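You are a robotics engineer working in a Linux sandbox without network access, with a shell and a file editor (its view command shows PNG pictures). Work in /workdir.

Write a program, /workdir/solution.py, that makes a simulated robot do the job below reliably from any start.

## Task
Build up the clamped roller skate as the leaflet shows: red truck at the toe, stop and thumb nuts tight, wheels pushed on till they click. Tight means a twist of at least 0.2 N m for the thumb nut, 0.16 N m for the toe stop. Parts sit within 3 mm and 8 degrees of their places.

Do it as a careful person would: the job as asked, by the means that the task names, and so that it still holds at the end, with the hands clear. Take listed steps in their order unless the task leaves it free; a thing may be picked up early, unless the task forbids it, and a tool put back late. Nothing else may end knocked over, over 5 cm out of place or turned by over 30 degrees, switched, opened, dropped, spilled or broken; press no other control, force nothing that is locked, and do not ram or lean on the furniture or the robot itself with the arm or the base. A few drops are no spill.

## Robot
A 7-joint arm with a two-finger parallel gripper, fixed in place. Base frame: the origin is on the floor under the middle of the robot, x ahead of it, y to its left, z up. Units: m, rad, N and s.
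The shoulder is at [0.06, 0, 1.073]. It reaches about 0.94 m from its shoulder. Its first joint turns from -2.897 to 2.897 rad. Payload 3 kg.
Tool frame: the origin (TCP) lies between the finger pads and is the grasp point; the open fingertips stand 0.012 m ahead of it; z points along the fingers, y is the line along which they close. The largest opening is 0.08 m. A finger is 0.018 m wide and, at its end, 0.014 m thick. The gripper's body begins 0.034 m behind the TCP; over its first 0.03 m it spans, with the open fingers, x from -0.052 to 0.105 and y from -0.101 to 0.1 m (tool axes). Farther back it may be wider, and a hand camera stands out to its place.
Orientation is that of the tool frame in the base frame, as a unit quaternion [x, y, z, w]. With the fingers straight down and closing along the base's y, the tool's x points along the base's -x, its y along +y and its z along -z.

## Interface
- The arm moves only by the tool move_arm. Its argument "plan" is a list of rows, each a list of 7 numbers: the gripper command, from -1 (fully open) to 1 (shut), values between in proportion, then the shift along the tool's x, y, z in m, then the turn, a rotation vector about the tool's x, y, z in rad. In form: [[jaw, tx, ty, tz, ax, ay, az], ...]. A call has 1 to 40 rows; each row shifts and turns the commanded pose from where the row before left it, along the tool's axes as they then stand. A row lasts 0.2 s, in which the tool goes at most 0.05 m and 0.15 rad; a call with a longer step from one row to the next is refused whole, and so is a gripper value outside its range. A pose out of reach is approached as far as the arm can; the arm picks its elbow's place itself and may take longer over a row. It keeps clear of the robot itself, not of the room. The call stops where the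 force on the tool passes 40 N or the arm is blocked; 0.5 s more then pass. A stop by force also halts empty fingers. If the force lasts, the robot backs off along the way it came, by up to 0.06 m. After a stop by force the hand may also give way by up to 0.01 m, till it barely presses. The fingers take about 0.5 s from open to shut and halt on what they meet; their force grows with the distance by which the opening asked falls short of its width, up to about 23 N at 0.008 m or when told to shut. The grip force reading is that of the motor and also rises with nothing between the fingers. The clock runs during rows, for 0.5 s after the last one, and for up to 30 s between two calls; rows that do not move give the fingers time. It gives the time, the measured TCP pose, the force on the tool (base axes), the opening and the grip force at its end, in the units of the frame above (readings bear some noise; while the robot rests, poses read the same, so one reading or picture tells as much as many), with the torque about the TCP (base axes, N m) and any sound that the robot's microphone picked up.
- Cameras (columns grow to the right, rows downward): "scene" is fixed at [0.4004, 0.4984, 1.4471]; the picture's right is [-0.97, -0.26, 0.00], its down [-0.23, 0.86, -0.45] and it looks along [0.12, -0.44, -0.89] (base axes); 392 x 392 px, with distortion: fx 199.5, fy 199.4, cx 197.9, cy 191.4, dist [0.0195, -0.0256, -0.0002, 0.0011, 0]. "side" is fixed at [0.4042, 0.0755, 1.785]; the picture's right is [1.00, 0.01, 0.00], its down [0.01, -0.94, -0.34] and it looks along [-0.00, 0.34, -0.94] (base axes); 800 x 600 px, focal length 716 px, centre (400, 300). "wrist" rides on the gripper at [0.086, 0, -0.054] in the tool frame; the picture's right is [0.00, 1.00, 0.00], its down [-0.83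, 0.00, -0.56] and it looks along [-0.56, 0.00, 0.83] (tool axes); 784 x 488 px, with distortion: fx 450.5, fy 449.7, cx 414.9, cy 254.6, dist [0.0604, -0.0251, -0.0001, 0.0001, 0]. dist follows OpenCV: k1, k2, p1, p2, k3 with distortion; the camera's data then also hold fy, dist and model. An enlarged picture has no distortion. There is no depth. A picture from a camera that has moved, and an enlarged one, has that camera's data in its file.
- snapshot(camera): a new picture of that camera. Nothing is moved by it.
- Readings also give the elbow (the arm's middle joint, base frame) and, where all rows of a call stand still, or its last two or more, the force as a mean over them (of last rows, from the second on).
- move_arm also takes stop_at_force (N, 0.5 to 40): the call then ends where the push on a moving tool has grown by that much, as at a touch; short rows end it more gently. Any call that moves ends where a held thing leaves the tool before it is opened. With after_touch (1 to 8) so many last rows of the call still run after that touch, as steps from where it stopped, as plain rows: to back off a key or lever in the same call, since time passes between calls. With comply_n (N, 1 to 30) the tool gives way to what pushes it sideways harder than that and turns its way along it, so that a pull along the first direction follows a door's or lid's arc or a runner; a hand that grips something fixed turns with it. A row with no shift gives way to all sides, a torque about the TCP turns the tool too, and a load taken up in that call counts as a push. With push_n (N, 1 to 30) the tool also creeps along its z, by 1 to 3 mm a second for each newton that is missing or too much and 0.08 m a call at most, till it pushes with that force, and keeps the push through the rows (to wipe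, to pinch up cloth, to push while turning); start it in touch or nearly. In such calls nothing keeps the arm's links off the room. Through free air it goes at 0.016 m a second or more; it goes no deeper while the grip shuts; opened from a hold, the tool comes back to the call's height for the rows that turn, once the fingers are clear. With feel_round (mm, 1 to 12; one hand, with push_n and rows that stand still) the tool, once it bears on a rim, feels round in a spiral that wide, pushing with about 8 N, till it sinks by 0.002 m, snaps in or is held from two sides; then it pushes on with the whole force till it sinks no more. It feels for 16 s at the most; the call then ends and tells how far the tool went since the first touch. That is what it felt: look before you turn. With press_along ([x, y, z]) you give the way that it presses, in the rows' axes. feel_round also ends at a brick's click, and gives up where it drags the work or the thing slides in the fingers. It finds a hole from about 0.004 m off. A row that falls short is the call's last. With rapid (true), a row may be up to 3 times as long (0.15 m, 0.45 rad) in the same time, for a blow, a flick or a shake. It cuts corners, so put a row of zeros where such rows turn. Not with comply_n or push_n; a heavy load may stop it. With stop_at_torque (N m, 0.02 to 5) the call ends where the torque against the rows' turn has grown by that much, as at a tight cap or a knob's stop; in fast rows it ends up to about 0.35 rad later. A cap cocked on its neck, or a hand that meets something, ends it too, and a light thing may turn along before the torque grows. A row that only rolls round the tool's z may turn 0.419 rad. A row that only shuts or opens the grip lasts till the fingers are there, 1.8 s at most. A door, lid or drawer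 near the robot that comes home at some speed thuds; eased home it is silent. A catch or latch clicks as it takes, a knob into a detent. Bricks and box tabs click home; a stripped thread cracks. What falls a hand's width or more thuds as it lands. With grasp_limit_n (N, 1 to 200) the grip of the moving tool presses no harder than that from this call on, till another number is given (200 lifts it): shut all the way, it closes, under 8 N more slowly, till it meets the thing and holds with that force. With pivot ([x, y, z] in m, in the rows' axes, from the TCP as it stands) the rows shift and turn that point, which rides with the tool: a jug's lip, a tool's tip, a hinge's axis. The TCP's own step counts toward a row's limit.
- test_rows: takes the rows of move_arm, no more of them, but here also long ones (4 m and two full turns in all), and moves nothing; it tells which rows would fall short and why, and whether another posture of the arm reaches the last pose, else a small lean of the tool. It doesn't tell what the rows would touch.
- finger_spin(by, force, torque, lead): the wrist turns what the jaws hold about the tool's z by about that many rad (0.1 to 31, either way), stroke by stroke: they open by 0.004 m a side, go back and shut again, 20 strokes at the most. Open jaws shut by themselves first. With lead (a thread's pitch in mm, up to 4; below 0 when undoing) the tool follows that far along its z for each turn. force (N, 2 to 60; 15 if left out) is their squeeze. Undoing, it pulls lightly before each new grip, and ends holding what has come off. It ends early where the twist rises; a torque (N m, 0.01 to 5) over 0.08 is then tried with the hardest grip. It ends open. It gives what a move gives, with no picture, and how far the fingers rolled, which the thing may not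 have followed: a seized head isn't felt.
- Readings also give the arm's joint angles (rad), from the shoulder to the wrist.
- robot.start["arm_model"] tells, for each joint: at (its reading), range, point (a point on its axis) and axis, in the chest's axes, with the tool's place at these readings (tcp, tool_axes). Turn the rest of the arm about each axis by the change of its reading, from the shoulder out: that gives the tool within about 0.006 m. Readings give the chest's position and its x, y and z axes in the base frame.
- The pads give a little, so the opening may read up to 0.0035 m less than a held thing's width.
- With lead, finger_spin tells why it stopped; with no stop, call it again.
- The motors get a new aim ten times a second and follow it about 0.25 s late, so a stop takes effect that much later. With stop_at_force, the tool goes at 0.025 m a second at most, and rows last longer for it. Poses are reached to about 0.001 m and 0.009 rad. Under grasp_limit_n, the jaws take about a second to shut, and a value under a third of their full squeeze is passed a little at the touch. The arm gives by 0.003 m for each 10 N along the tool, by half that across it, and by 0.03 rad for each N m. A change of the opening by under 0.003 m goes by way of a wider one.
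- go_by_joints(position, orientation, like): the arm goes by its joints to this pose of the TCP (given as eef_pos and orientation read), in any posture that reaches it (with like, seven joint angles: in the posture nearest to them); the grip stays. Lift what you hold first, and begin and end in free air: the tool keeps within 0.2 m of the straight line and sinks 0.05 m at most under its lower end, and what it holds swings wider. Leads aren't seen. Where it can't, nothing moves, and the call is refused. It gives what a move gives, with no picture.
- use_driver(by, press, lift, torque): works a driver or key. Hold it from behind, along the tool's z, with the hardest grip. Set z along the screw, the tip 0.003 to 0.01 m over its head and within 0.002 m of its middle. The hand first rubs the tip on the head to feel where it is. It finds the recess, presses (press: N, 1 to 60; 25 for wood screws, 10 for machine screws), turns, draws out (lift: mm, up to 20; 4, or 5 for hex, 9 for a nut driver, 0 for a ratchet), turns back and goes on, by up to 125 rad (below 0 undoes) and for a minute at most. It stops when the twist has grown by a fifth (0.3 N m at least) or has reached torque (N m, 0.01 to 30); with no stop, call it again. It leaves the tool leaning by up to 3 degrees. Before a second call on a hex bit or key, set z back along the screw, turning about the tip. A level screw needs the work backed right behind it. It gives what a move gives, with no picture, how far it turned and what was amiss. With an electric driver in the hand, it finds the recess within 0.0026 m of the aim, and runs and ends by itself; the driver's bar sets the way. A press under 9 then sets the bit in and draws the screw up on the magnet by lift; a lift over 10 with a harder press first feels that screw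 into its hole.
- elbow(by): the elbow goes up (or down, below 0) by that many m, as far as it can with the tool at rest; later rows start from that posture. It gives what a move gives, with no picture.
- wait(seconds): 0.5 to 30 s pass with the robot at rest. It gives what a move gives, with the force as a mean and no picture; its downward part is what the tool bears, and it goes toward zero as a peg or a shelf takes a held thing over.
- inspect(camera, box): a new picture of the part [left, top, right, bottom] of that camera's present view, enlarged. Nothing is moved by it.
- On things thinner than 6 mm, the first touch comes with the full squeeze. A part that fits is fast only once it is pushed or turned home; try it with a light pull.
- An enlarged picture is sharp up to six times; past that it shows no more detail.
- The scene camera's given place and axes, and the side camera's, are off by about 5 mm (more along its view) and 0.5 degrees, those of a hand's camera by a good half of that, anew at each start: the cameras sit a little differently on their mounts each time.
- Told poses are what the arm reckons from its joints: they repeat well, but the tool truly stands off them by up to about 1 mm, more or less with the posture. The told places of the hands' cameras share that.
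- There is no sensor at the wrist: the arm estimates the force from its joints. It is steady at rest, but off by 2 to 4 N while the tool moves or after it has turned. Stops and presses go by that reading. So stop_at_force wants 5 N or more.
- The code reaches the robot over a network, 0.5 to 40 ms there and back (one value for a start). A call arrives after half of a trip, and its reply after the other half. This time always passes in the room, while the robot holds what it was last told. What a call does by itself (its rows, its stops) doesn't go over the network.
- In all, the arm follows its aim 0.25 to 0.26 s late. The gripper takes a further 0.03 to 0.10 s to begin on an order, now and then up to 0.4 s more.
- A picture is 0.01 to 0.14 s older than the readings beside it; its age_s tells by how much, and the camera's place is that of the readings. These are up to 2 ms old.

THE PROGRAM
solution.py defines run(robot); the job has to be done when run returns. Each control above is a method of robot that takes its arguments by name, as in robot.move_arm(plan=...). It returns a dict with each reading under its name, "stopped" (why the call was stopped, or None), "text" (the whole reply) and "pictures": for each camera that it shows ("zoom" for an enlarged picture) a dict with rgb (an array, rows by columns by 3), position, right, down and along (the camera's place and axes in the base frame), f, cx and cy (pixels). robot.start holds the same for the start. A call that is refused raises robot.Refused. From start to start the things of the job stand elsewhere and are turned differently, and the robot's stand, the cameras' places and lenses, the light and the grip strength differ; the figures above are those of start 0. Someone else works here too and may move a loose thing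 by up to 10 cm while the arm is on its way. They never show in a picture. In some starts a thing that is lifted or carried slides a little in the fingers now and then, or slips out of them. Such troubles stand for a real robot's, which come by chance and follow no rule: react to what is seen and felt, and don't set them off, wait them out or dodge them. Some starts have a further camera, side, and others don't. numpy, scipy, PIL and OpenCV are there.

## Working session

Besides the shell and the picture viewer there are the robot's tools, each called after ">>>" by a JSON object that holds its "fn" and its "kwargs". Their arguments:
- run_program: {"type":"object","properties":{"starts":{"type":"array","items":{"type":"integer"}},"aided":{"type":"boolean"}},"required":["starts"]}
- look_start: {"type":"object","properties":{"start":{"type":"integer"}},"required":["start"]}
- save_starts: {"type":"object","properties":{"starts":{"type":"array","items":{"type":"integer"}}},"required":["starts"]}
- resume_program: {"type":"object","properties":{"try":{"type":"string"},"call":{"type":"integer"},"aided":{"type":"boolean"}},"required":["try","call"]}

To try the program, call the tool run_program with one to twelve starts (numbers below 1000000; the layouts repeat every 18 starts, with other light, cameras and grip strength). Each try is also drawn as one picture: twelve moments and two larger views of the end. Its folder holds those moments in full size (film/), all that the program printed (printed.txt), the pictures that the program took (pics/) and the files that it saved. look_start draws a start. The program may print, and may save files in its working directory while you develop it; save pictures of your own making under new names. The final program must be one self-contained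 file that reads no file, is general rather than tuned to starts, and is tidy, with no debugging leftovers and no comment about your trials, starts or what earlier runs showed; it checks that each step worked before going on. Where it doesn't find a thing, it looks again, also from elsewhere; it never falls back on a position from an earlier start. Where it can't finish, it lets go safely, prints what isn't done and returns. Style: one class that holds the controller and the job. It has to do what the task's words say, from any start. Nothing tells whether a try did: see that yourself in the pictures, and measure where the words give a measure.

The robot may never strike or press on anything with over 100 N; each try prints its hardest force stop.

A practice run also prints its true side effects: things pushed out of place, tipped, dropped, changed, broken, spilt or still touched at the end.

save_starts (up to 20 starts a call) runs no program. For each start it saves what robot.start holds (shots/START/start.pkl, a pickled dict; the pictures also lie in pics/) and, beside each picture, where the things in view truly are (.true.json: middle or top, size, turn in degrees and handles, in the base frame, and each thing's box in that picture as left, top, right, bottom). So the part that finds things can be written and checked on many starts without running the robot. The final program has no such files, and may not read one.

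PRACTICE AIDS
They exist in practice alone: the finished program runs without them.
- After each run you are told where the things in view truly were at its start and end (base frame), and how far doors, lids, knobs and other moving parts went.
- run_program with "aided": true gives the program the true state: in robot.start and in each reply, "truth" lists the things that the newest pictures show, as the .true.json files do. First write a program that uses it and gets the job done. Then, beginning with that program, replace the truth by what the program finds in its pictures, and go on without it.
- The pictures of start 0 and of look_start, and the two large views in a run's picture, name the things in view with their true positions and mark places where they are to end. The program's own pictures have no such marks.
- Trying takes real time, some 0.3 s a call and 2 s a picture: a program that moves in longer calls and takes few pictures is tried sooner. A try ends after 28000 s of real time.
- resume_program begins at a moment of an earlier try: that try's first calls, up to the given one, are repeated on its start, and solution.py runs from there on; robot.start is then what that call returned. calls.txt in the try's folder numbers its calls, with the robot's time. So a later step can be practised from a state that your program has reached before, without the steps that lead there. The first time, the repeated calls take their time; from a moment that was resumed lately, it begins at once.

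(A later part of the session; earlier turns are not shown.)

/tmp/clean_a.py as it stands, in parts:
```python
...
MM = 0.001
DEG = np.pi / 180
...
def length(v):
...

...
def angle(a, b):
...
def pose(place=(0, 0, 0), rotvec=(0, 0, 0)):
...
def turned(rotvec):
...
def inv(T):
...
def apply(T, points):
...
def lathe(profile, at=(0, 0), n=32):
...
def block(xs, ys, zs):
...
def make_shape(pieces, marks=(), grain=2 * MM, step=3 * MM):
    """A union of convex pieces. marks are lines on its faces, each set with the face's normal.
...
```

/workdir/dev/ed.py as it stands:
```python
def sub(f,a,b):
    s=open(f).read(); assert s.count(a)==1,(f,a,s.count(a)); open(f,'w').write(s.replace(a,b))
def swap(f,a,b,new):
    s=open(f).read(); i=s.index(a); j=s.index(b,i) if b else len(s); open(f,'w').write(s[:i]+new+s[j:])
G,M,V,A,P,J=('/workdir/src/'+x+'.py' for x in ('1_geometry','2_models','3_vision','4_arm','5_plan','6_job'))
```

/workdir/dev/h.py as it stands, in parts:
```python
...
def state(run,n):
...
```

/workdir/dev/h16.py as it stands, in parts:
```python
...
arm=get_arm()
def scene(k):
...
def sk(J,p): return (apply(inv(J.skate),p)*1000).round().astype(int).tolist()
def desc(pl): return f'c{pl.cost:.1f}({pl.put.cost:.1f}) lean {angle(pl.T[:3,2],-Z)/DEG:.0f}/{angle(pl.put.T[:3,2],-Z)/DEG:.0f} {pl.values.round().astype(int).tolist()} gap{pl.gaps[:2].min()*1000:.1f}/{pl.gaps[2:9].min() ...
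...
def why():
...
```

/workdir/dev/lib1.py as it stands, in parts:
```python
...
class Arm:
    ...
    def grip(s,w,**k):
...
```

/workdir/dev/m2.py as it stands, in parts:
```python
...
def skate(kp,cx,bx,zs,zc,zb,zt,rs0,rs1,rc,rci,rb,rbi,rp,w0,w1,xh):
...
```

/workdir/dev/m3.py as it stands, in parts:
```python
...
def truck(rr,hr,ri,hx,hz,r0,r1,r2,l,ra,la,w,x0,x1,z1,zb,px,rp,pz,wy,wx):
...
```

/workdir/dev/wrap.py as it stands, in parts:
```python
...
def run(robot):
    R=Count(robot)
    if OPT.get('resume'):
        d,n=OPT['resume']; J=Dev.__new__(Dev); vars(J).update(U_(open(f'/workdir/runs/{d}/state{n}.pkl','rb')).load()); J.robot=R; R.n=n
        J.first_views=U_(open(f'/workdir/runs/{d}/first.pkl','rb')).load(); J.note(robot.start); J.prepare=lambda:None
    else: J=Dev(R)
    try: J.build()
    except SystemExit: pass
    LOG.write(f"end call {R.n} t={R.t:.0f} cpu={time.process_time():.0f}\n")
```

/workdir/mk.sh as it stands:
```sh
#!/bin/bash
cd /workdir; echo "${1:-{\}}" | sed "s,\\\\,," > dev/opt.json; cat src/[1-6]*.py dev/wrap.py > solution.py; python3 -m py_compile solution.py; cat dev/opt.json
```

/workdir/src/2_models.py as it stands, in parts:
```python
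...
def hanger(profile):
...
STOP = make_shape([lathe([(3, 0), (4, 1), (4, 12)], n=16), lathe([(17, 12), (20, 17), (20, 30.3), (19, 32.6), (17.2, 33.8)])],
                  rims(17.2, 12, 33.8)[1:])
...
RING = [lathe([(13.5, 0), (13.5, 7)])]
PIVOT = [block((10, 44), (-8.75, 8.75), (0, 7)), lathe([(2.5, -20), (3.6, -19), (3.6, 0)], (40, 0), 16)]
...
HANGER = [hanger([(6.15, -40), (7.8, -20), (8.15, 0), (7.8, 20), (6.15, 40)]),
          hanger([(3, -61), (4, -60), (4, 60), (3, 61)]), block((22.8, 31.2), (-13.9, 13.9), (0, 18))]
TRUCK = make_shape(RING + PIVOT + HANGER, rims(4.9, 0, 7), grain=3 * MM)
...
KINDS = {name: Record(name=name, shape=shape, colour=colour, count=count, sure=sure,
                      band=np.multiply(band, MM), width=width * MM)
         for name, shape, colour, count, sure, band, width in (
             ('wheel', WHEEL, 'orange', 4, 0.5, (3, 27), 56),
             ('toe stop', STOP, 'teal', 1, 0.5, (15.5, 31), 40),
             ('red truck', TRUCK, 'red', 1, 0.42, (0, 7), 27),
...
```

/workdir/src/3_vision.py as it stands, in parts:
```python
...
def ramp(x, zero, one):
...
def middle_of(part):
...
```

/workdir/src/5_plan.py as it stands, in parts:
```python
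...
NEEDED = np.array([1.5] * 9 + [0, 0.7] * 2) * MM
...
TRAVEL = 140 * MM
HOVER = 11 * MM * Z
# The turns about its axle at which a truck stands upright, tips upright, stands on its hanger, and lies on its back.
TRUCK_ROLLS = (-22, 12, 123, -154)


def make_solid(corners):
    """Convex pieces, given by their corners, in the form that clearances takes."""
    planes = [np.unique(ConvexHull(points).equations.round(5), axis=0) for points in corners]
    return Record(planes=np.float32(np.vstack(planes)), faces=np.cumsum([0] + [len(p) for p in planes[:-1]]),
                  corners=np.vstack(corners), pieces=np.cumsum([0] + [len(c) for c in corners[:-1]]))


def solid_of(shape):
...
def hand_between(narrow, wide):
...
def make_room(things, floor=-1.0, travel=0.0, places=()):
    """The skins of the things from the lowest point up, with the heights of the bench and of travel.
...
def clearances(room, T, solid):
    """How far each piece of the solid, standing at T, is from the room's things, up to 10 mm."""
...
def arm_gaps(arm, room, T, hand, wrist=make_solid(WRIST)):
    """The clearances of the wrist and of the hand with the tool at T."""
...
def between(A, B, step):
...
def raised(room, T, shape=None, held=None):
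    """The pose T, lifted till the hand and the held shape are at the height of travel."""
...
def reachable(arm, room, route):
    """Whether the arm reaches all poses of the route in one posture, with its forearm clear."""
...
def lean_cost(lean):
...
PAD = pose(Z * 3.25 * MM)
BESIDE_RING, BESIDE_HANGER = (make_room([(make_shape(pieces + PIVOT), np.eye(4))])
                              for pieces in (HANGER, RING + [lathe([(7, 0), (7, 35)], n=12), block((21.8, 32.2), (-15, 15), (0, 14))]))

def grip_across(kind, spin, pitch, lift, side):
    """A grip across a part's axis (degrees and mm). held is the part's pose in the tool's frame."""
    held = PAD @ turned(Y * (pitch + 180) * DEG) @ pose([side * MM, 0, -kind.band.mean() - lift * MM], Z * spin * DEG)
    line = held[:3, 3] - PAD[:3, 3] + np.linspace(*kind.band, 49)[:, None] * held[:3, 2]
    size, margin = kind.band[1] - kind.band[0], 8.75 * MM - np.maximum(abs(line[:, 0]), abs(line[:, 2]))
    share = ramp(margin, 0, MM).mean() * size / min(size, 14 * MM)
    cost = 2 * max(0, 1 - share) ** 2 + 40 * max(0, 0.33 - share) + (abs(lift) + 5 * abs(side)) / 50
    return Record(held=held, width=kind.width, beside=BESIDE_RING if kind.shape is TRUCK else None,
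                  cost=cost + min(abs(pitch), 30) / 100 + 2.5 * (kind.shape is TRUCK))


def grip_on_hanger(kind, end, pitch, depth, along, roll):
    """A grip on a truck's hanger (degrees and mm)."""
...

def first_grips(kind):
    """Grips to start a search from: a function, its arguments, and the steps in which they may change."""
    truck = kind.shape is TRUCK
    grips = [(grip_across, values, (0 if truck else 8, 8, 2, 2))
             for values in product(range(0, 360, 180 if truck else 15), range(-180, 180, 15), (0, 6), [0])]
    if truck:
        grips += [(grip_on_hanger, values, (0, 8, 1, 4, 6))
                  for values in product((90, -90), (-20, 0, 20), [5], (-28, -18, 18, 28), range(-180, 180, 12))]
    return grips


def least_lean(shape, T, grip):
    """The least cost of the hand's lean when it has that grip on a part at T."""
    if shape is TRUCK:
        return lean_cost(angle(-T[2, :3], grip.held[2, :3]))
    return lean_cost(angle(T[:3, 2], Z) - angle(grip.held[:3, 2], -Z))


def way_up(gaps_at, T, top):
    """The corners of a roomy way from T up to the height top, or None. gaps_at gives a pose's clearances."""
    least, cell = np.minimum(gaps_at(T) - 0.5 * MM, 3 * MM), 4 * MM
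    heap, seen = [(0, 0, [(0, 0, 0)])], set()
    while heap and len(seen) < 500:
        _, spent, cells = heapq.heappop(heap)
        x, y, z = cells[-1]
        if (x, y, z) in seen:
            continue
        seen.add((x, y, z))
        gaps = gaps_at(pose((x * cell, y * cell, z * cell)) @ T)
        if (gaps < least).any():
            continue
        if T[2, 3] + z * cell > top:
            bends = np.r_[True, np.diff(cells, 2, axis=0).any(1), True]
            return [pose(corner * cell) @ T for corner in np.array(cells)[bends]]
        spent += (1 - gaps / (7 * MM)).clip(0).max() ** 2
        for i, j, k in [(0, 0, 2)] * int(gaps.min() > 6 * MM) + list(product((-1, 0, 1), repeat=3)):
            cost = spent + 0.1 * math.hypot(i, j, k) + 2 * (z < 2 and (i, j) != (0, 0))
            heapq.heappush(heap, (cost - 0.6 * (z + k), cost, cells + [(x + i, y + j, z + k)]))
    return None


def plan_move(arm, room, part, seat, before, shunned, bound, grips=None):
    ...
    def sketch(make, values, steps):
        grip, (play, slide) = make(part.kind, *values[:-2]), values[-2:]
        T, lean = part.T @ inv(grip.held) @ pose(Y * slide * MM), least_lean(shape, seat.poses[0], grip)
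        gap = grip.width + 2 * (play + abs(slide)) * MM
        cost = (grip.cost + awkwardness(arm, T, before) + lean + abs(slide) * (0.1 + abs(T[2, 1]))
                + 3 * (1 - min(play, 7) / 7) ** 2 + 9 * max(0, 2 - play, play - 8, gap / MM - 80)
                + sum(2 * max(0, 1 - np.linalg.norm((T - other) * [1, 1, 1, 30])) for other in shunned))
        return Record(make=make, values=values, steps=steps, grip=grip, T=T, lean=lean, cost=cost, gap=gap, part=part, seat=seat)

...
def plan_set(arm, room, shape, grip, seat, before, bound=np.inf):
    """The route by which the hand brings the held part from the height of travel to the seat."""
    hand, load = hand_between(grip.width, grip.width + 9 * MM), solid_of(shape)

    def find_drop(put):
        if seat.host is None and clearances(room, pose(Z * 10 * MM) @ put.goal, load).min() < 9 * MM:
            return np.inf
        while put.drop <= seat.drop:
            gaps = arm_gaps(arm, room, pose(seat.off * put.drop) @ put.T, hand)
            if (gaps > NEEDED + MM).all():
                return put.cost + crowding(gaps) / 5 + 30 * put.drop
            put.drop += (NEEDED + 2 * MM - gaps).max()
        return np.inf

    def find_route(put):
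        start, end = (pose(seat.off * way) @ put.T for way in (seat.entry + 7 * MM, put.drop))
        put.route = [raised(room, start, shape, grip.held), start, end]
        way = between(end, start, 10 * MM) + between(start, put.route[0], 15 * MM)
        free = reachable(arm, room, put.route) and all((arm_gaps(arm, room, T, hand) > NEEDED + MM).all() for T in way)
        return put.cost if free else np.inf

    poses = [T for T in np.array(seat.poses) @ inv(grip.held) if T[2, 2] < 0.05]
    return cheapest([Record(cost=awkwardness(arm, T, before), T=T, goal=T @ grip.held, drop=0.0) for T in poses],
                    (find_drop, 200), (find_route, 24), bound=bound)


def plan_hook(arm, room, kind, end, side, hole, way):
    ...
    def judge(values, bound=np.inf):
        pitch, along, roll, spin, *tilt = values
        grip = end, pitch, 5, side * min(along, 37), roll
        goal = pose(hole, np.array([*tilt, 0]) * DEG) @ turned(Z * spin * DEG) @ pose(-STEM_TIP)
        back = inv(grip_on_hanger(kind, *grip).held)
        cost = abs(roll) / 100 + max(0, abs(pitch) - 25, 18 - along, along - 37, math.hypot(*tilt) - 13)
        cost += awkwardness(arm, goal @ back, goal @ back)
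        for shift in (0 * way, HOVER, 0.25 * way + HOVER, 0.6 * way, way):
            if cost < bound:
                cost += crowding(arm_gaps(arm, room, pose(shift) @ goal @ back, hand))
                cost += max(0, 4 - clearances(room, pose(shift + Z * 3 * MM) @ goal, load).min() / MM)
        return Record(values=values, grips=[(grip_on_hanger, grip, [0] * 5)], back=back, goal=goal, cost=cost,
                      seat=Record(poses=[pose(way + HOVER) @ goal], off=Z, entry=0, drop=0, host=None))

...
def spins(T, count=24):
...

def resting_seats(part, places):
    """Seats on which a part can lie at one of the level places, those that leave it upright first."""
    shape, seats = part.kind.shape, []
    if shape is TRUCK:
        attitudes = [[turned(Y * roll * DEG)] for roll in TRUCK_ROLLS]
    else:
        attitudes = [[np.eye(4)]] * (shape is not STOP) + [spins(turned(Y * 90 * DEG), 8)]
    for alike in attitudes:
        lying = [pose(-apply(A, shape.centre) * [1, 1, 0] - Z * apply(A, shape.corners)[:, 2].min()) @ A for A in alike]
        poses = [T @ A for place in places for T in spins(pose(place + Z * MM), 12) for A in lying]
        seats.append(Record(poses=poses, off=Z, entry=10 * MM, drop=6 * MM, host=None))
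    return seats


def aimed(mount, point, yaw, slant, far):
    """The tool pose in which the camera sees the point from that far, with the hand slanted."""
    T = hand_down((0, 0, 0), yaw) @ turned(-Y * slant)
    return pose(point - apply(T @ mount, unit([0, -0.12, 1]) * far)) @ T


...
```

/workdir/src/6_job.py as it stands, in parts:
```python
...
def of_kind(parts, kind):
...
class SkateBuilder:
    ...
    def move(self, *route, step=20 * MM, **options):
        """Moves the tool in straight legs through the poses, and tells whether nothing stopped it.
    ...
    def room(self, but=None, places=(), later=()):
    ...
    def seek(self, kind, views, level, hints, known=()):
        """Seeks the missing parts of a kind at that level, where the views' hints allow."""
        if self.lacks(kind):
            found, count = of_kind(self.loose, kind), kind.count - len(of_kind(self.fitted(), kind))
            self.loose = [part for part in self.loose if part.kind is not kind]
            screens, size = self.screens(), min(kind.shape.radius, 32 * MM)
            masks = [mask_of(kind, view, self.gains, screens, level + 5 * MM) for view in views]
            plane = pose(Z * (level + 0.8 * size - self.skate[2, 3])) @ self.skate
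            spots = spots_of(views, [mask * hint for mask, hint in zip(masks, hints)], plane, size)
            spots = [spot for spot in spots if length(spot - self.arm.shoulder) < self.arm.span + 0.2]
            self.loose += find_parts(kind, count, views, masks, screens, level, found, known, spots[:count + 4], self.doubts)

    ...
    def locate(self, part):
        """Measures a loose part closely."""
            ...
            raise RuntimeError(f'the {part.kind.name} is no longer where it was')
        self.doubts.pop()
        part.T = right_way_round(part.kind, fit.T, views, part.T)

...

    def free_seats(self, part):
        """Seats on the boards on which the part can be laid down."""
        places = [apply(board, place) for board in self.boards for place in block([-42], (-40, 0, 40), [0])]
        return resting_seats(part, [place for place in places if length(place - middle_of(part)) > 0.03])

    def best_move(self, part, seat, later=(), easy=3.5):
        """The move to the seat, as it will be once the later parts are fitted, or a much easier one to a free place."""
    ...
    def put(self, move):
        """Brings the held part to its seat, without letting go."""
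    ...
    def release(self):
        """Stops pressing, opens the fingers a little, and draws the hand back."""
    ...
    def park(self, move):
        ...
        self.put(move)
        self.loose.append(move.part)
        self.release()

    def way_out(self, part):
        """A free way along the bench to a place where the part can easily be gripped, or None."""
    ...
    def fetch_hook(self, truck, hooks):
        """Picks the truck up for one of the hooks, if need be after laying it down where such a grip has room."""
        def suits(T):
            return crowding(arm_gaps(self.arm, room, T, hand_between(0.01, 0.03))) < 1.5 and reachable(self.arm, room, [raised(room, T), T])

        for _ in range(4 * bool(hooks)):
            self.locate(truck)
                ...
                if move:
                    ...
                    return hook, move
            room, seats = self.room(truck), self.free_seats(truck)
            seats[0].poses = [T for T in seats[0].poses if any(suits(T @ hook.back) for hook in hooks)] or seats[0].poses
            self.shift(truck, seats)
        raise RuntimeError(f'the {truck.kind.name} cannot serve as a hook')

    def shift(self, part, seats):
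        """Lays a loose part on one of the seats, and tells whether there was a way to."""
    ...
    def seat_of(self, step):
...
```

```bash
cd /workdir; cat > dev/e32.py <<'E'
from ed import *
sub(J,"< self.arm.span + 0.2]","< self.arm.span + 0.25]")
sub(J,'''        self.doubts.pop()
''','''        self.doubts = [at for at in self.doubts if length(at - middle_of(part)) > 0.02]
''')
E
cd dev; python3 e32.py; cd ..; cat > dev/flip.py <<'E'
from h16 import *
def chain(J,truck,step):
    for n in range(5):
        t=time.time(); seat=J.seat_of(step); m=J.best_move(truck,seat,easy=3.5+2*n)
        if not m: print('    NONE',why(),flush=True); return
        if m.seat is seat: print(f'    seat {desc(m)} {m.make.__name__[5:9]} {time.time()-t:.0f}s',flush=True); return
        G=m.put.goal; roll=np.degrees(np.arctan2(-G[2,0],G[2,2]))
        print(f'    park roll {roll:.0f} drop {m.put.drop*1000:.0f} {desc(m)} {m.make.__name__[5:9]} {time.time()-t:.0f}s',flush=True)
        if abs(roll-12)<1:
            G=G@turned(-Y*34*DEG); G[2,3]+=J.boards[0][2,3]-apply(G,TRUCK.corners)[:,2].min()
        truck.T=G; J.tool=m.put.route[0]
if sys.argv[1]=='s':
    J=state('025_start7216',427); truck=of_kind(J.loose,KINDS['silver truck'])[0]; print(truck.T[2]); chain(J,truck,J.steps[6])
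else:
  dice=np.random.default_rng(int(sys.argv[1]))
  for k in map(int,sys.argv[2:]):
    J=scene(k); truck=of_kind(J.loose,KINDS['silver truck'])[0]; room=J.room(truck)
    while True:
        T=J.skate@pose(np.array([dice.uniform(-120,120),dice.uniform(-300,300),0])*MM,Z*dice.uniform(0,7))@turned(-Y*154*DEG)
        on=any((abs(apply(inv(b),T[:3,3])[:2])<(.165,.085)).all() for b in J.boards)
        T[2,3]+=J.floor+.008*on-apply(T,TRUCK.corners)[:,2].min()
        if clearances(room,pose(Z*.006)@T,solid_of(TRUCK)).min()>.003: break
    truck.T=T; print(k,sk(J,middle_of(truck)),flush=True); chain(J,truck,J.steps[6])
E
(python3 dev/flip.py s; timeout 450 python3 dev/flip.py 1 0 1 2 3) > /tmp/f1.txt 2>&1 & timeout 550 python3 dev/flip.py 2 4 6 9 12 15 > /tmp/f2.txt 2>&1; wait; cat /tmp/f1.txt /tmp/f2.txt | cut -c1-260
```

```text
Still running in the background as job /tmp/bash_jobs.1000/a683ec778a0e (pid 7724).
```

```bash
cat /tmp/f1.txt /tmp/f2.txt | cut -c1-260
```

```text
[ 0.454  0.006 -0.891  0.76 ]
    park roll -154 drop 0 c1.1(0.0) lean 3/3 [-90, -3, 6, -27, -153, 7, 0] gap10.0/7.6/2.7 on_h 31s
    park roll -154 drop 0 c1.2(0.0) lean 0/0 [-90, 0, 5, -28, -154, 7, 0] gap10.0/6.6/1.9 on_h 30s
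    park roll -154 drop 0 c1.2(0.0) lean 0/0 [-90, 0, 5, -28, -154, 7, 0] gap10.0/6.6/1.9 on_h 36s
    park roll -154 drop 0 c1.2(0.0) lean 0/0 [-90, 0, 5, -28, -154, 7, 0] gap10.0/6.6/1.9 on_h 34s
    park roll -154 drop 0 c1.2(0.0) lean 0/0 [-90, 0, 5, -28, -154, 7, 0] gap10.0/6.6/1.9 on_h 31s
0 [-33, 160, -106]
    park roll -154 drop 2 c4.0(0.2) lean 16/16 [-90, -15, 6, -20, -157, 6, 0] gap10.0/9.2/-0.1 on_h 30s
    park roll -154 drop 0 c1.4(0.1) lean 6/6 [-90, -6, 6, -25, -154, 7, 0] gap10.0/7.4/1.6 on_h 33s
    park roll -154 drop 0 c1.2(0.1) lean 0/0 [-90, 0, 5, -28, -154, 7, 0] gap10.0/6.6/1.9 on_h 34s
    park roll -154 drop 0 c1.2(0.1) lean 0/0 [-90, 0, 5, -28, -154, 7, 0] gap10.0/6.6/1.9 on_h 33s
    park roll -154 drop 0 c1.2(0.1) lean 0/0 [-90, 0, 5, -28, -154, 7, 0] gap10.0/6.6/1.9 on_h 32s
1 [80, 246, -106]
    park roll -154 drop 5 c1.5(0.3) lean 0/0 [-90, 0, 6, -29, -154, 7, 0] gap10.0/7.4/2.6 on_h 30s
    park roll -154 drop 4 c1.3(0.2) lean 0/0 [90, 0, 6, 28, 154, 7, 0] gap10.0/7.0/2.9 on_h 32s
    park roll -154 drop 0 c1.1(0.0) lean 3/3 [90, -3, 6, 26, 153, 7, 0] gap10.0/6.9/2.0 on_h 36s
    park roll -154 drop 0 c1.3(0.1) lean 1/1 [90, 0, 5, 28, 153, 7, 0] gap10.0/6.4/1.5 on_h 32s
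    park roll -154 drop 0 c1.1(0.0) lean 3/3 [90, -3, 6, 26, 153, 7, 0] gap10.0/6.9/2.0 on_h 30s
2 [-62, 146, -106]
    NONE [{'gauge': (212, 7.1), 'in_reach': (30, 7.1), 'improve': (30, inf)}, {'gauge': (274, 4.8), 'in_reach': (30, 4.8), 'improve': (30, inf)}]
3 [-35, -100, -106]
    park roll 123 drop 4 c6.5(2.8) lean 13/70 [180, 167, -6, -2, 8, 0] gap10.0/5.1/3.6 acro 3s
    park roll 123 drop 4 c1.9(0.3) lean 6/6 [-90, -6, 6, -32, 123, 7, 0] gap10.0/6.4/2.5 on_h 18s
    park roll 123 drop 0 c2.3(0.2) lean 11/11 [-90, -11, 7, -34, 123, 7, 0] gap10.0/5.5/2.1 on_h 23s
    park roll 123 drop 0 c2.3(0.1) lean 8/8 [-90, -8, 6, -40, 123, 7, 0] gap10.0/6.1/2.4 on_h 18s
    park roll 123 drop 0 c2.3(0.2) lean 11/11 [-90, -11, 7, -34, 123, 7, 0] gap10.0/5.5/2.1 on_h 19s
4 [-19, 297, -106]
    park roll -154 drop 2 c1.9(0.2) lean 7/7 [-90, 0, 6, -35, -147, 7, 0] gap10.0/10.0/1.9 on_h 40s
    park roll -154 drop 0 c1.1(0.0) lean 2/2 [-90, -1, 6, -27, -152, 8, 0] gap10.0/6.5/2.5 on_h 35s
    park roll -154 drop 0 c2.5(0.2) lean 7/7 [90, 1, 7, 28, 147, 7, 0] gap10.0/5.1/0.8 on_h 29s
    park roll -154 drop 3 c2.3(0.2) lean 10/10 [90, 0, 6, 43, 144, 7, 0] gap10.0/8.0/1.7 on_h 38s
    park roll -154 drop 0 c2.3(0.2) lean 7/7 [90, 1, 7, 28, 147, 7, 0] gap10.0/5.1/0.8 on_h 25s
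6 [12, -130, -106]
    park roll -154 drop 0 c3.4(0.2) lean 8/8 [90, 1, 8, -27, 162, 7, 0] gap10.0/4.9/0.2 on_h 24s
    park roll 123 drop 3 c5.3(1.6) lean 33/50 [0, -187, -6, 0, 8, 0] gap10.0/10.0/2.6 acro 22s
    park roll 123 drop 0 c1.8(0.0) lean 1/1 [90, 0, 6, 33, -124, 7, 0] gap10.0/4.3/2.9 on_h 21s
    park roll 12 drop 4 c6.8(3.0) lean 38/73 [180, -85, -5, 0, 7, 0] gap10.0/7.3/5.3 acro 17s
    seat c0.7(0.2) lean 13/9 [-90, 0, 6, -19, -9, 7, 0] gap10.0/10.0/2.2 on_h 0s
9 [109, -279, -106]
    park roll 123 drop 0 c5.6(2.1) lean 21/62 [180, -185, -6, 0, 7, 0] gap8.2/9.5/2.7 acro 4s
    park roll 123 drop 0 c1.6(0.0) lean 2/2 [-90, -2, 6, -36, 123, 7, 0] gap10.0/6.9/2.8 on_h 29s
    park roll 123 drop 0 c1.7(0.2) lean 8/8 [-90, -8, 7, -27, 124, 7, 0] gap10.0/5.3/2.3 on_h 22s
    park roll 123 drop 0 c1.7(0.2) lean 8/8 [-90, -8, 7, -27, 123, 7, 0] gap10.0/5.3/2.6 on_h 30s
    park roll 123 drop 0 c1.7(0.2) lean 8/8 [-90, -8, 7, -27, 124, 7, 0] gap10.0/5.3/2.3 on_h 21s
12 [11, 114, -106]
    park roll 123 drop 0 c5.4(1.8) lean 26/57 [180, 180, -5, 2, 8, 0] gap10.0/8.7/2.6 acro 4s
    park roll 123 drop 2 c4.1(0.2) lean 11/11 [90, 0, 8, 33, -134, 4, 0] gap10.0/5.1/0.3 on_h 25s
    park roll 123 drop 2 c2.5(0.3) lean 7/7 [-90, -4, 7, -30, 129, 7, 0] gap10.0/5.0/1.2 on_h 23s
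    park roll 123 drop 2 c2.1(0.2) lean 5/5 [-90, 0, 7, -37, 128, 7, 0] gap8.1/6.7/1.7 on_h 29s
    park roll 123 drop 2 c2.3(0.3) lean 7/7 [-90, -4, 7, -30, 129, 7, 0] gap10.0/5.0/1.2 on_h 18s
15 [-56, -144, -106]
    park roll 123 drop 0 c6.1(2.2) lean 20/63 [180, 174, -6, 0, 8, 0] gap10.0/3.9/3.1 acro 17s
    park roll 123 drop 0 c1.6(0.0) lean 3/3 [90, -3, 6, 35, -122, 7, 0] gap10.0/7.0/2.9 on_h 24s
    park roll 123 drop 0 c1.6(0.0) lean 1/1 [90, -1, 6, 36, -123, 7, 0] gap10.0/6.2/2.9 on_h 22s
    park roll 123 drop 0 c1.5(0.0) lean 3/3 [90, -3, 6, 35, -122, 7, 0] gap10.0/7.0/2.9 on_h 25s
```

```bash
cd /workdir; cat > dev/e33.py <<'E'
from ed import *
swap(P,"# The turns about its axle","\n\ndef make_solid",'''# Turns about its axle at which a truck can be laid down: upright, so that it tips upright, and on its back.
TRUCK_ROLLS = (-22, -42, -56, 12, 170)
''')
swap(P,"BESIDE_RING, BESIDE_HANGER =","\n\ndef grip_across",'''# The parts of a truck that the fingers must keep off in each of the grips on it.
NECK = [block((21.8, 32.7), (-15, 15), (0, 14))]
BESIDE_RING, BESIDE_HANGER, BESIDE_PIVOT = (make_room([(make_shape(pieces), np.eye(4))]) for pieces in (
    HANGER + PIVOT, RING + PIVOT + NECK + [lathe([(7, 0), (7, 35)], n=12)], RING + NECK + [hanger([(10, -30), (10, 30)])]))
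''')
sub(P,'''def first_grips(kind):''','''def grip_on_pivot(kind, spin, pitch, x, z):
    """A grip on the block over a truck's stem (degrees and mm)."""
    held = turned(Y * pitch * DEG) @ turned(Z * spin * DEG) @ pose(np.array([-x, 0, -z]) * MM)
    share = ramp(abs(apply(held, block(range(32, 45, 2), [0], range(8)))).max(1), 8.75 * MM, 7.75 * MM).mean()
    return Record(held=PAD @ held, width=17.5 * MM, beside=BESIDE_PIVOT, cost=2 + 8 * (1 - share) ** 2)


def first_grips(kind):''')
sub(P,'''range(-180, 180, 12))]
''','''range(-180, 180, 12))]
        grips += [(grip_on_pivot, values, (0, 6, 2, 2)) for values in product((0, 180), range(-180, 180, 10), [43], [0])]
''')
swap(P,"def least_lean","def way_up",'''def least_lean(shape, seat, grip):
    """The least cost of the hand's lean when it has that grip on a part on the seat."""
    T = seat.poses[0]
    if shape is not TRUCK:
        return lean_cost(angle(T[:3, 2], Z) - angle(grip.held[:3, 2], -Z))
    dip = (shape.corners @ T[2, :3]).min() - (apply(inv(grip.held), hand_between(0, 0.03).corners) @ T[2, :3]).min()
    return lean_cost(angle(-T[2, :3], grip.held[2, :3])) + max(0, dip / MM + 2) / 3 * (seat.host is None)


''')
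sub(P,"least_lean(shape, seat.poses[0], grip)","least_lean(shape, seat, grip)")
sub(P,'''        way = between(end, start, 10 * MM) + between(start, put.route[0], 15 * MM)
''','''        way = between(end, start, 10 * MM) + between(start, put.route[0], 15 * MM) + [end @ BACK_OFF] * (seat.host is None)
''')
sub(P,"HOVER = 11 * MM * Z\n","HOVER = 11 * MM * Z\nBACK_OFF = pose(-Z * 15 * MM)\n")
sub(J,'''        self.loose.append(move.part)
        self.release()
''','''        self.loose.append(move.part)
        self.way_back.insert(0, self.tool @ BACK_OFF)
        self.release()
''')
E
cd dev; python3 e33.py; cd ..; sed -i 's/if abs(roll-12)<1:/if True:/; s/G=G@turned(-Y\*34\*DEG)/G=G@turned(Y*((-21 if abs(roll)<90 else -154)-roll)*DEG)/' dev/flip.py
(timeout 100 python3 dev/flip.py s; timeout 300 python3 dev/flip.py 1 0 1 2 3) > /tmp/f1.txt 2>&1 & timeout 400 python3 dev/flip.py 2 4 6 9 12 15 > /tmp/f2.txt 2>&1; wait; cat /tmp/f1.txt /tmp/f2.txt | cut -c1-260
```

```text
[ 0.454  0.006 -0.891  0.76 ]
    park roll -42 drop 3 c12.0(3.3) lean 34/77 [0, 61, 47, -1, 3, 0] gap10.0/3.0/0.7 on_p 4s
    seat c0.7(0.1) lean 16/5 [-90, 0, 5, -20, -5, 7, 0] gap10.0/10.0/2.2 on_h 0s
0 [-33, 160, -106]
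    park roll 170 drop 0 c3.2(0.2) lean 19/17 [180, -7, 44, 0, 8, 0] gap10.0/8.4/2.5 on_p 4s
    park roll -56 drop 0 c6.0(1.9) lean 39/59 [0, 65, 43, -1, 7, 0] gap10.0/10.0/1.9 on_p 5s
    seat c0.7(0.1) lean 16/5 [-90, 0, 5, -20, -5, 7, 0] gap10.0/10.0/2.2 on_h 0s
1 [80, 246, -106]
    park roll -56 drop 2 c6.3(2.1) lean 38/60 [0, 64, 43, -1, 8, 0] gap10.0/10.0/1.9 on_p 9s
    seat c0.6(0.1) lean 16/5 [-90, 0, 5, -20, -5, 7, 0] gap10.0/10.0/2.2 on_h 0s
2 [-62, 146, -106]
    park roll 170 drop 0 c3.8(0.2) lean 19/17 [0, 7, 44, 0, 7, 0] gap10.0/4.0/2.8 on_p 4s
    park roll -42 drop 6 c9.1(1.7) lean 63/49 [180, -89, 46, -1, 8, 0] gap10.0/1.6/4.1 on_p 14s
    seat c0.6(0.0) lean 16/5 [-90, 0, 5, -20, -5, 7, 0] gap10.0/10.0/2.2 on_h 1s
3 [-35, -100, -106]
    park roll 170 drop 0 c4.0(0.4) lean 12/24 [180, 166, -6, -3, 7, 0] gap10.0/5.2/3.5 acro 5s
    park roll -56 drop 3 c7.9(3.4) lean 20/78 [0, 46, 43, -2, 7, 0] gap10.0/10.0/1.0 on_p 5s
    seat c0.6(0.1) lean 16/5 [-90, 0, 5, -20, -5, 7, 0] gap10.0/10.0/2.2 on_h 1s
4 [-19, 297, -106]
    park roll -42 drop 4 c7.2(1.6) lean 63/49 [180, -89, 46, 5, 8, 0] gap10.0/10.0/2.3 on_p 12s
    seat c0.6(0.1) lean 16/5 [-90, 0, 5, -20, -5, 7, 0] gap10.0/10.0/2.2 on_h 0s
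6 [12, -130, -106]
    park roll 170 drop 4 c3.5(0.5) lean 21/17 [90, 5, 8, 30, 174, 6, 0] gap7.8/4.2/1.8 on_h 7s
    park roll -42 drop 0 c7.0(2.8) lean 39/73 [0, 65, 44, 0, 8, 0] gap10.0/7.6/2.1 on_p 8s
    seat c0.6(0.1) lean 16/5 [-90, 0, 5, -20, -5, 7, 0] gap10.0/10.0/2.2 on_h 0s
9 [109, -279, -106]
    park roll 170 drop 0 c3.7(0.1) lean 35/1 [0, -9, 43, -1, 7, 0] gap10.0/9.2/2.5 on_p 2s
    park roll -56 drop 0 c8.0(4.1) lean 16/82 [0, 42, 46, 2, 7, 0] gap10.0/4.9/1.8 on_p 6s
    seat c1.0(0.3) lean 6/15 [-90, 0, 5, -18, -15, 7, 0] gap10.0/9.9/1.0 on_h 0s
12 [11, 114, -106]
    park roll 170 drop 2 c3.4(0.3) lean 26/10 [180, 0, 42, 0, 8, 0] gap10.0/10.0/1.8 on_p 3s
    park roll -42 drop 0 c13.8(2.9) lean 37/75 [0, 63, 56, -8, 8, 0] gap10.0/7.0/10.0 on_p 3s
    seat c0.8(0.2) lean 12/10 [-90, -2, 5, -18, -10, 7, 0] gap10.0/10.0/1.6 on_h 1s
15 [-56, -144, -106]
    park roll 170 drop 0 c4.0(0.2) lean 17/19 [180, 171, -6, 0, 8, 0] gap10.0/3.5/3.0 acro 6s
    park roll -42 drop 5 c10.0(4.0) lean 27/85 [0, 53, 48, 5, 8, 0] gap10.0/2.4/3.4 on_p 11s
    seat c1.0(0.2) lean 6/15 [-90, 0, 5, -19, -15, 7, 0] gap10.0/8.1/1.0 on_h 1s
```

```bash
cd /workdir; cat > dev/e34.py <<'E'
from ed import *
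sub(P,"(-22, -42, -56, 12, 170)","(-22, -52, 12, -154, 170)")
sub(P,"cost=2 + 8 * (1 - share) ** 2)","cost=2 + 8 * (1 - share) ** 2 + 40 * max(0, 0.5 - share))")
sub(P,"if T[2, 2] < 0.05]","if T[2, 2] < (0.05 if seat.host else -0.3)]")
E
cd dev; python3 e34.py; cd ..; (timeout 100 python3 dev/flip.py s; timeout 300 python3 dev/flip.py 1 0 1 2 3 5 7) > /tmp/f1.txt 2>&1 & timeout 400 python3 dev/flip.py 2 4 6 9 12 15 16 17 > /tmp/f2.txt 2>&1; wait; cat /tmp/f1.txt /tmp/f2.txt | cut -c1-200; ls runs/025_start7216/state*; sed -i "s/J.robot=R; R.n=n/J.robot=R; R.n=n; vars(J).setdefault('doubts',[])/" dev/wrap.py;  ./mk.sh '{"resume":["025_start7216",423],"stop":7}'
```

```text
[ 0.454  0.006 -0.891  0.76 ]
    park roll -154 drop 0 c1.2(0.0) lean 2/2 [-90, -2, 6, -28, -154, 7, 0] gap10.0/7.5/2.7 on_h 7s
    park roll -154 drop 0 c1.1(0.0) lean 0/0 [-90, 0, 6, -29, -154, 7, 0] gap10.0/7.3/2.5 on_h 7s
    park roll -154 drop 0 c1.1(0.0) lean 0/0 [-90, 0, 6, -28, -154, 7, 0] gap10.0/7.2/2.6 on_h 7s
    park roll -154 drop 0 c1.1(0.0) lean 0/0 [-90, 0, 6, -29, -154, 7, 0] gap10.0/7.3/2.5 on_h 5s
    park roll -154 drop 0 c1.1(0.0) lean 0/0 [-90, 0, 6, -28, -154, 7, 0] gap10.0/7.2/2.6 on_h 5s
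0 [-33, 160, -106]
    park roll -154 drop 0 c2.9(0.0) lean 1/1 [180, -25, 44, 2, 7, 0] gap10.0/10.0/1.8 on_p 3s
    park roll -52 drop 0 c6.4(2.2) lean 39/63 [0, 65, 43, 0, 7, 0] gap10.0/10.0/2.0 on_p 3s
    seat c0.7(0.1) lean 16/5 [-90, 0, 5, -20, -5, 7, 0] gap10.0/10.0/2.2 on_h 0s
1 [80, 246, -106]
    park roll -52 drop 4 c6.6(2.4) lean 38/64 [0, 64, 43, -1, 8, 0] gap10.0/10.0/1.7 on_p 6s
    seat c0.6(0.1) lean 16/5 [-90, 0, 5, -20, -5, 7, 0] gap10.0/10.0/2.2 on_h 0s
2 [-62, 146, -106]
    park roll -154 drop 0 c3.9(0.2) lean 19/19 [0, 7, 44, 0, 8, 0] gap10.0/4.2/2.5 on_p 3s
    park roll -154 drop 0 c1.1(0.0) lean 0/0 [-90, 0, 6, -29, -154, 8, 0] gap10.0/7.3/2.9 on_h 11s
    park roll -52 drop 3 c5.9(1.5) lean 54/48 [180, -80, 43, -1, 7, 0] gap10.0/8.1/2.5 on_p 3s
    seat c0.6(0.0) lean 16/5 [-90, 0, 5, -20, -5, 7, 0] gap10.0/10.0/2.2 on_h 0s
3 [-35, -100, -106]
    park roll -154 drop 0 c3.9(0.3) lean 12/12 [180, 166, -7, -3, 7, 0] gap10.0/5.2/3.7 acro 3s
    park roll -154 drop 0 c2.7(0.1) lean 7/7 [90, 0, 8, 27, 147, 6, 0] gap10.0/4.7/0.9 on_h 5s
    park roll -52 drop 0 c6.0(1.6) lean 52/50 [180, -78, 43, 0, 7, 0] gap10.0/9.8/2.2 on_p 4s
    seat c0.6(0.0) lean 14/7 [-90, -1, 5, -18, -7, 7, 0] gap10.0/10.0/1.9 on_h 0s
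5 [-12, -184, -106]
    park roll -154 drop 0 c2.9(0.0) lean 4/4 [0, 22, 44, 1, 7, 0] gap10.0/10.0/1.8 on_p 7s
    park roll -154 drop 0 c1.3(0.1) lean 0/0 [-90, 0, 7, -28, -154, 7, 0] gap10.0/7.2/2.5 on_h 6s
    park roll -154 drop 0 c1.1(0.0) lean 0/0 [-90, 0, 6, -29, -154, 7, 0] gap10.0/7.2/2.6 on_h 5s
    park roll -154 drop 0 c1.1(0.0) lean 0/0 [-90, 0, 7, -28, -154, 7, 0] gap10.0/7.2/2.5 on_h 9s
    park roll -154 drop 0 c1.1(0.0) lean 0/0 [-90, 0, 6, -29, -154, 7, 0] gap10.0/7.2/2.6 on_h 5s
7 [5, 269, -106]
    park roll -52 drop 0 c6.2(1.5) lean 52/50 [180, -78, 43, -1, 7, 0] gap10.0/4.8/2.5 on_p 4s
    seat c0.7(0.1) lean 16/5 [-90, 0, 5, -20, -5, 7, 0] gap10.0/10.0/2.2 on_h 0s
4 [-19, 297, -106]
    park roll -52 drop 0 c5.5(1.0) lean 59/43 [180, -85, 43, -1, 7, 0] gap10.0/10.0/2.8 on_p 11s
    seat c0.6(0.1) lean 16/5 [-90, 0, 5, -20, -5, 7, 0] gap10.0/10.0/2.2 on_h 0s
6 [12, -130, -106]
    park roll -154 drop 2 c3.5(0.2) lean 7/7 [90, 1, 8, -27, 161, 7, 0] gap10.0/3.7/1.0 on_h 5s
    park roll -154 drop 0 c3.0(0.0) lean 4/4 [0, 22, 44, 1, 7, 0] gap10.0/10.0/1.8 on_p 3s
    park roll -154 drop 0 c2.9(0.0) lean 4/4 [0, 22, 44, 1, 7, 0] gap10.0/10.0/1.8 on_p 4s
    park roll -154 drop 0 c2.9(0.0) lean 4/4 [0, 22, 44, 1, 7, 0] gap10.0/10.0/1.8 on_p 3s
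    park roll -154 drop 0 c2.9(0.0) lean 4/4 [0, 22, 44, 1, 7, 0] gap10.0/10.0/1.8 on_p 3s
9 [109, -279, -106]
    park roll -154 drop 0 c4.3(0.6) lean 35/35 [0, -9, 43, -1, 7, 0] gap10.0/9.7/2.5 on_p 1s
    park roll -154 drop 0 c1.1(0.0) lean 1/1 [-90, -1, 6, -28, -154, 7, 0] gap10.0/7.4/2.7 on_h 8s
    park roll -154 drop 0 c1.0(0.0) lean 0/0 [-90, 0, 6, -29, -154, 7, 0] gap10.0/7.4/2.9 on_h 10s
    park roll -154 drop 0 c1.0(0.0) lean 1/1 [-90, -1, 6, -28, -154, 7, 0] gap10.0/7.4/2.7 on_h 6s
    park roll -154 drop 0 c1.0(0.0) lean 0/0 [-90, 0, 6, -29, -154, 7, 0] gap10.0/7.4/2.9 on_h 8s
12 [11, 114, -106]
    park roll -154 drop 0 c3.4(0.3) lean 22/22 [180, -4, 44, 0, 8, 0] gap10.0/7.2/2.7 on_p 2s
    park roll -52 drop 0 c6.9(2.7) lean 31/71 [0, 57, 43, -1, 7, 0] gap10.0/7.4/1.8 on_p 5s
    seat c0.8(0.1) lean 14/8 [-90, -3, 5, -18, -7, 7, 0] gap10.0/10.0/1.9 on_h 0s
15 [-56, -144, -106]
    park roll -154 drop 0 c1.9(0.0) lean 0/0 [90, 0, 6, 37, 154, 7, 0] gap10.0/5.4/2.5 on_h 3s
    park roll -52 drop 2 c5.9(1.5) lean 54/48 [180, -80, 43, 0, 7, 0] gap10.0/8.2/2.4 on_p 7s
    seat c0.6(0.0) lean 16/5 [-90, 0, 5, -20, -5, 7, 0] gap10.0/10.0/2.2 on_h 0s
16 [-86, -254, -106]
    park roll -154 drop 0 c3.9(0.2) lean 17/17 [0, 9, 42, 0, 8, 0] gap10.0/10.0/0.1 on_p 3s
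    park roll -154 drop 0 c2.9(0.0) lean 4/4 [0, 22, 44, 1, 7, 0] gap10.0/10.0/1.8 on_p 3s
    park roll -154 drop 0 c2.9(0.0) lean 4/4 [0, 22, 44, 1, 7, 0] gap10.0/10.0/1.8 on_p 3s
    park roll -154 drop 0 c2.9(0.0) lean 4/4 [0, 22, 44, 1, 7, 0] gap10.0/10.0/1.8 on_p 4s
    park roll -154 drop 0 c2.9(0.0) lean 4/4 [0, 22, 44, 1, 7, 0] gap10.0/10.0/1.8 on_p 3s
17 [50, 250, -106]
    park roll -52 drop 0 c5.9(1.6) lean 52/50 [180, -78, 43, -1, 7, 0] gap10.0/7.1/2.2 on_p 6s
    seat c0.6(0.0) lean 16/5 [-90, 0, 5, -20, -5, 7, 0] gap10.0/10.0/2.2 on_h 0s
runs/025_start7216/state208.pkl
runs/025_start7216/state253.pkl
runs/025_start7216/state287.pkl
runs/025_start7216/state322.pkl
runs/025_start7216/state356.pkl
runs/025_start7216/state388.pkl
runs/025_start7216/state423.pkl
runs/025_start7216/state427.pkl
runs/025_start7216/state450.pkl
runs/025_start7216/state473.pkl
runs/025_start7216/state496.pkl
runs/025_start7216/state519.pkl
runs/025_start7216/state542.pkl
runs/025_start7216/state565.pkl
{"resume":["025_start7216",423],"stop":7}
```

```bash
cd /workdir; cat > dev/e35.py <<'E'
from ed import *
swap(P,"# Turns about its axle","\n\ndef make_solid","")
swap(P,"def resting_seats","def aimed",'''def resting_seats(arm, room, part, places, next_grips):
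    """Seats on which a part can lie at one of the level places, those that leave it upright first.
    Where it can, an upright part leaves room for one of the next grips, and a truck on its back for righting it."""
    def roomy(T):
        gaps = arm_gaps(arm, room, T, hand_between(0.015, 0.03))
        return (gaps > NEEDED + MM).all() and reachable(arm, room, [raised(room, T), T])

    def seat(attitudes, grips=()):
        lying = [pose(-apply(A, shape.centre) * [1, 1, 0] - Z * apply(A, shape.corners)[:, 2].min()) @ A for A in attitudes]
        poses = [T @ A for place in places for T in spins(pose(place + Z * MM), 12) for A in lying]
        poses = [T for T in poses if any(roomy(T @ inv(grip.held)) for grip in grips)] or poses
        return Record(poses=poses, off=Z, entry=10 * MM, drop=6 * MM, host=None)

    shape = part.kind.shape
    if shape is not TRUCK:
        return [seat([np.eye(4)])] * (shape is not STOP) + [seat(spins(turned(Y * 90 * DEG), 8))]
    righting = [grip_on_pivot(part.kind, spin, pitch, 43, -1) for spin, pitch in ((180, -80), (0, 63))]
    return [seat([turned(Y * roll * DEG)], grips) for roll, grips in ((-22, next_grips), (-52, ()), (12, ()), (-154, righting), (170, ()))]


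''')
sub(P,'''        back = inv(grip_on_hanger(kind, *grip).held)
''','''        grip = grip_on_hanger(kind, *numbers)
        back = inv(grip.held)
''')
sub(P,"        grip = end, pitch, 5, side","        numbers = end, pitch, 5, side")
sub(P,"grips=[(grip_on_hanger, grip, [0] * 5)], back=back,","grip=grip, grips=[(grip_on_hanger, numbers, [0] * 5)],")
sub(J,"def free_seats(self, part):","def free_seats(self, part, next_grips=()):")
sub(J,'''        return resting_seats(part, [place for place in places if length(place - middle_of(part)) > 0.03])
''','''        places = [place for place in places if length(place - middle_of(part)) > 0.03]
        return resting_seats(self.arm, self.room(part), part, places, next_grips)
''')
swap(J,"        def suits(T):","        for _ in range(4 * bool","")
swap(J,"            room, seats = self.room(truck), self","        raise RuntimeError(f'the {truck.kind.name} cannot serve",'''            self.shift(truck, self.free_seats(truck, [hook.grip for hook in hooks]))
''')
E
cd dev; python3 e35.py; cd ..; (timeout 100 python3 dev/flip.py s; timeout 300 python3 dev/flip.py 1 0 1 2 3 5 7) > /tmp/f1.txt 2>&1 & timeout 400 python3 dev/flip.py 2 4 6 9 12 15 16 17 > /tmp/f2.txt 2>&1; wait; cat /tmp/f1.txt /tmp/f2.txt | cut -c1-50;  ./mk.sh '{"resume":["025_start7216",423],"stop":7}'
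```

```text
[ 0.454  0.006 -0.891  0.76 ]
    park roll -154 drop 0 c1.2(0.0) lean 2/2 [-90,
    park roll -52 drop 0 c6.2(2.1) lean 39/63 [0, 
    seat c0.7(0.1) lean 16/5 [-90, 0, 5, -20, -5, 
0 [-33, 160, -106]
    park roll -154 drop 0 c2.9(0.0) lean 1/1 [180,
    park roll -52 drop 0 c6.4(2.2) lean 39/63 [0, 
    seat c0.7(0.1) lean 16/5 [-90, 0, 5, -20, -5, 
1 [80, 246, -106]
    park roll -52 drop 4 c6.6(2.4) lean 38/64 [0, 
    seat c0.6(0.1) lean 16/5 [-90, 0, 5, -20, -5, 
2 [-62, 146, -106]
    park roll -154 drop 0 c3.9(0.2) lean 19/19 [0,
    park roll -52 drop 3 c5.9(1.5) lean 54/48 [180
    seat c0.6(0.0) lean 16/5 [-90, 0, 5, -20, -5, 
3 [-35, -100, -106]
    park roll -154 drop 0 c3.8(0.1) lean 12/12 [18
    park roll -52 drop 0 c5.9(1.6) lean 52/50 [180
    seat c0.6(0.0) lean 14/7 [-90, -1, 5, -18, -7,
5 [-12, -184, -106]
    park roll -154 drop 0 c3.0(0.1) lean 4/4 [0, 2
    park roll -52 drop 2 c6.4(1.6) lean 52/50 [180
    seat c0.6(0.0) lean 16/5 [-90, 0, 5, -20, -5, 
7 [5, 269, -106]
    park roll -52 drop 0 c6.2(1.5) lean 52/50 [180
    seat c0.7(0.1) lean 16/5 [-90, 0, 5, -20, -5, 
4 [-19, 297, -106]
    park roll -52 drop 0 c5.5(1.0) lean 59/43 [180
    seat c0.6(0.1) lean 16/5 [-90, 0, 5, -20, -5, 
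6 [12, -130, -106]
    park roll -154 drop 0 c2.6(0.2) lean 9/9 [90, 
    park roll -52 drop 3 c6.1(1.7) lean 53/49 [180
    seat c0.6(0.0) lean 16/5 [-90, 0, 5, -20, -5, 
9 [109, -279, -106]
    park roll -154 drop 0 c4.4(0.7) lean 35/35 [0,
    park roll -154 drop 0 c2.9(0.0) lean 4/4 [0, 2
    park roll -52 drop 2 c5.8(1.4) lean 56/46 [180
    seat c0.6(0.0) lean 16/5 [-90, 0, 5, -20, -5, 
12 [11, 114, -106]
    park roll -154 drop 0 c3.4(0.3) lean 22/22 [18
    park roll -52 drop 0 c5.8(1.5) lean 53/49 [180
    seat c0.6(0.0) lean 16/5 [-90, 0, 5, -20, -5, 
15 [-56, -144, -106]
    park roll -154 drop 0 c1.9(0.0) lean 0/0 [90, 
    park roll -52 drop 2 c5.9(1.5) lean 54/48 [180
    seat c0.6(0.0) lean 16/5 [-90, 0, 5, -20, -5, 
16 [-86, -254, -106]
    park roll -154 drop 0 c4.1(0.3) lean 17/17 [0,
    park roll -52 drop 0 c5.6(1.0) lean 59/43 [180
    seat c0.6(0.0) lean 16/5 [-90, 0, 5, -20, -5, 
17 [50, 250, -106]
    park roll -52 drop 0 c5.9(1.6) lean 52/50 [180
    seat c0.6(0.0) lean 16/5 [-90, 0, 5, -20, -5, 
{"resume":["025_start7216",423],"stop":7}
```

>>> {"fn": "resume_program", "kwargs": {"try": "025_start7216", "call": 423}}

```text
start 7216: the program crashed; ended at 956 s after 0 calls; force stops 0; side effects: none; picture: runs/026_start7216/film.png
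truly, at the start (base frame, m): cushion washer middle [0.577, 0.396, 0.76], turned -45.0 degrees; blue barrel cushion middle [0.688, 0.49, 0.752], turned -173.0 degrees; silver skate truck middle [0.592, 0.489, 0.771], turned -45.0 degrees; cushion washer middle [0.538, 0.435, 0.76], turned -45.0 degrees; cushion washer middle [0.765, 0.176, 0.76], turned -45.0 degrees; blue barrel cushion middle [0.599, 0.321, 0.746], turned -174.0 degrees; red skate truck middle [0.858, 0.19, 0.771], turned -45.0 degrees; yellow cone cushion middle [0.802, 0.37, 0.746], turned -75.0 degrees; cushion washer middle [0.803, 0.137, 0.76], turned -45.0 degrees; thumb nut middle [0.525, 0.599, 0.748], turned 179.0 degrees; skate wheel middle [0.406, 0.36, 0.776], turned 45.0 degrees; skate wheel middle [0.463, 0.303, 0.776], turned 45.0 degrees; thumb nut middle [0.821, -0.026, 0.748], turned -84.0 degrees; skate wheel middle [0.671, 0.063, 0.776], turned 45.0 degrees; skate wheel middle [0.727, 0.006, 0.776], turned 45.0 degrees; toe stop middle [0.912, 0.091, 0.757], turned 146.0 degrees
truly, at the end (base frame, m): cushion washer middle [0.632, 0.239, 0.882], turned -38.0 degrees; blue barrel cushion middle [0.632, 0.239, 0.89], turned -170.0 degrees; silver skate truck middle [0.76, 0.069, 0.764], turned 27.0 degrees; cushion washer middle [0.538, 0.434, 0.76], turned -45.0 degrees; cushion washer middle [0.699, 0.305, 0.882], turned -53.0 degrees; blue barrel cushion middle [0.699, 0.306, 0.891], turned -173.0 degrees; red skate truck middle [0.711, 0.317, 0.899], turned -44.0 degrees; cushion washer middle [0.803, 0.137, 0.76], turned -45.0 degrees; thumb nut middle [0.525, 0.599, 0.748], turned 179.0 degrees; skate wheel middle [0.405, 0.358, 0.776], turned -135.0 degrees;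 skate wheel middle [0.461, 0.302, 0.776], turned -135.0 degrees; thumb nut middle [0.821, -0.026, 0.748], turned -84.0 degrees; skate wheel middle [0.671, 0.063, 0.776], turned 45.0 degrees; skate wheel middle [0.727, 0.005, 0.776], turned -136.0 degrees; toe stop middle [0.752, 0.358, 0.894], turned 156.0 degrees; leaflet middle [0.909, 0.479, 0.873], turned -50.0 degrees
Traceback (most recent call last):
  File "solution.py", line 1872, in run
    try: J.build()
         ~~~~~~~^^
  File "solution.py", line 1802, in build
    while left and self.boards and self.attempt(left[0].name, lambda again: self.install(left[0], again)):
                                   ~~~~~~~~~~~~^^^^^^^^^^^^^^^^^^^^^^^^^^^^^^^^^^^^^^^^^^^^^^^^^^^^^^^^^^
  File "solution.py", line 1792, in attempt
    action(n > 0)
    ~~~~~~^^^^^^^
  File "solution.py", line 1802, in <lambda>
    while left and self.boards and self.attempt(left[0].name, lambda again: self.install(left[0], again)):
                                                                            ~~~~~~~~~~~~^^^^^^^^^^^^^^^^
  File "solution.py", line 1861, in install
    if not s.held: P_(open(f'state{s.robot.n}.pkl','wb')).dump({a:v for a,v in vars(s).items() if a not in('robot','reply','first_views')}|{'skip':k,'again':again})
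                   ~~~~~~~~~~~~~~~~~~~~~~~~~~~~~~~~~~~~~~~~~~~^^^^^^^^^^^^^^^^^^^^^^^^^^^^^^^^^^^^^^^^^^^^^^^^^^^^^^^^^^^^^^^^^^^^^^^^^^^^^^^^^^^^^^^^^^^^^^^^^^^^^^
AttributeError: Can't get local object 'run.<locals>.<lambda>'
```

```bash
cd /workdir; sed -i "s/if a not in('robot','reply','first_views')/if a not in('robot','reply','first_views','prepare')/" dev/wrap.py; ./mk.sh '{"resume":["025_start7216",423],"stop":7}'
```

```text
{"resume":["025_start7216",423],"stop":7}
```

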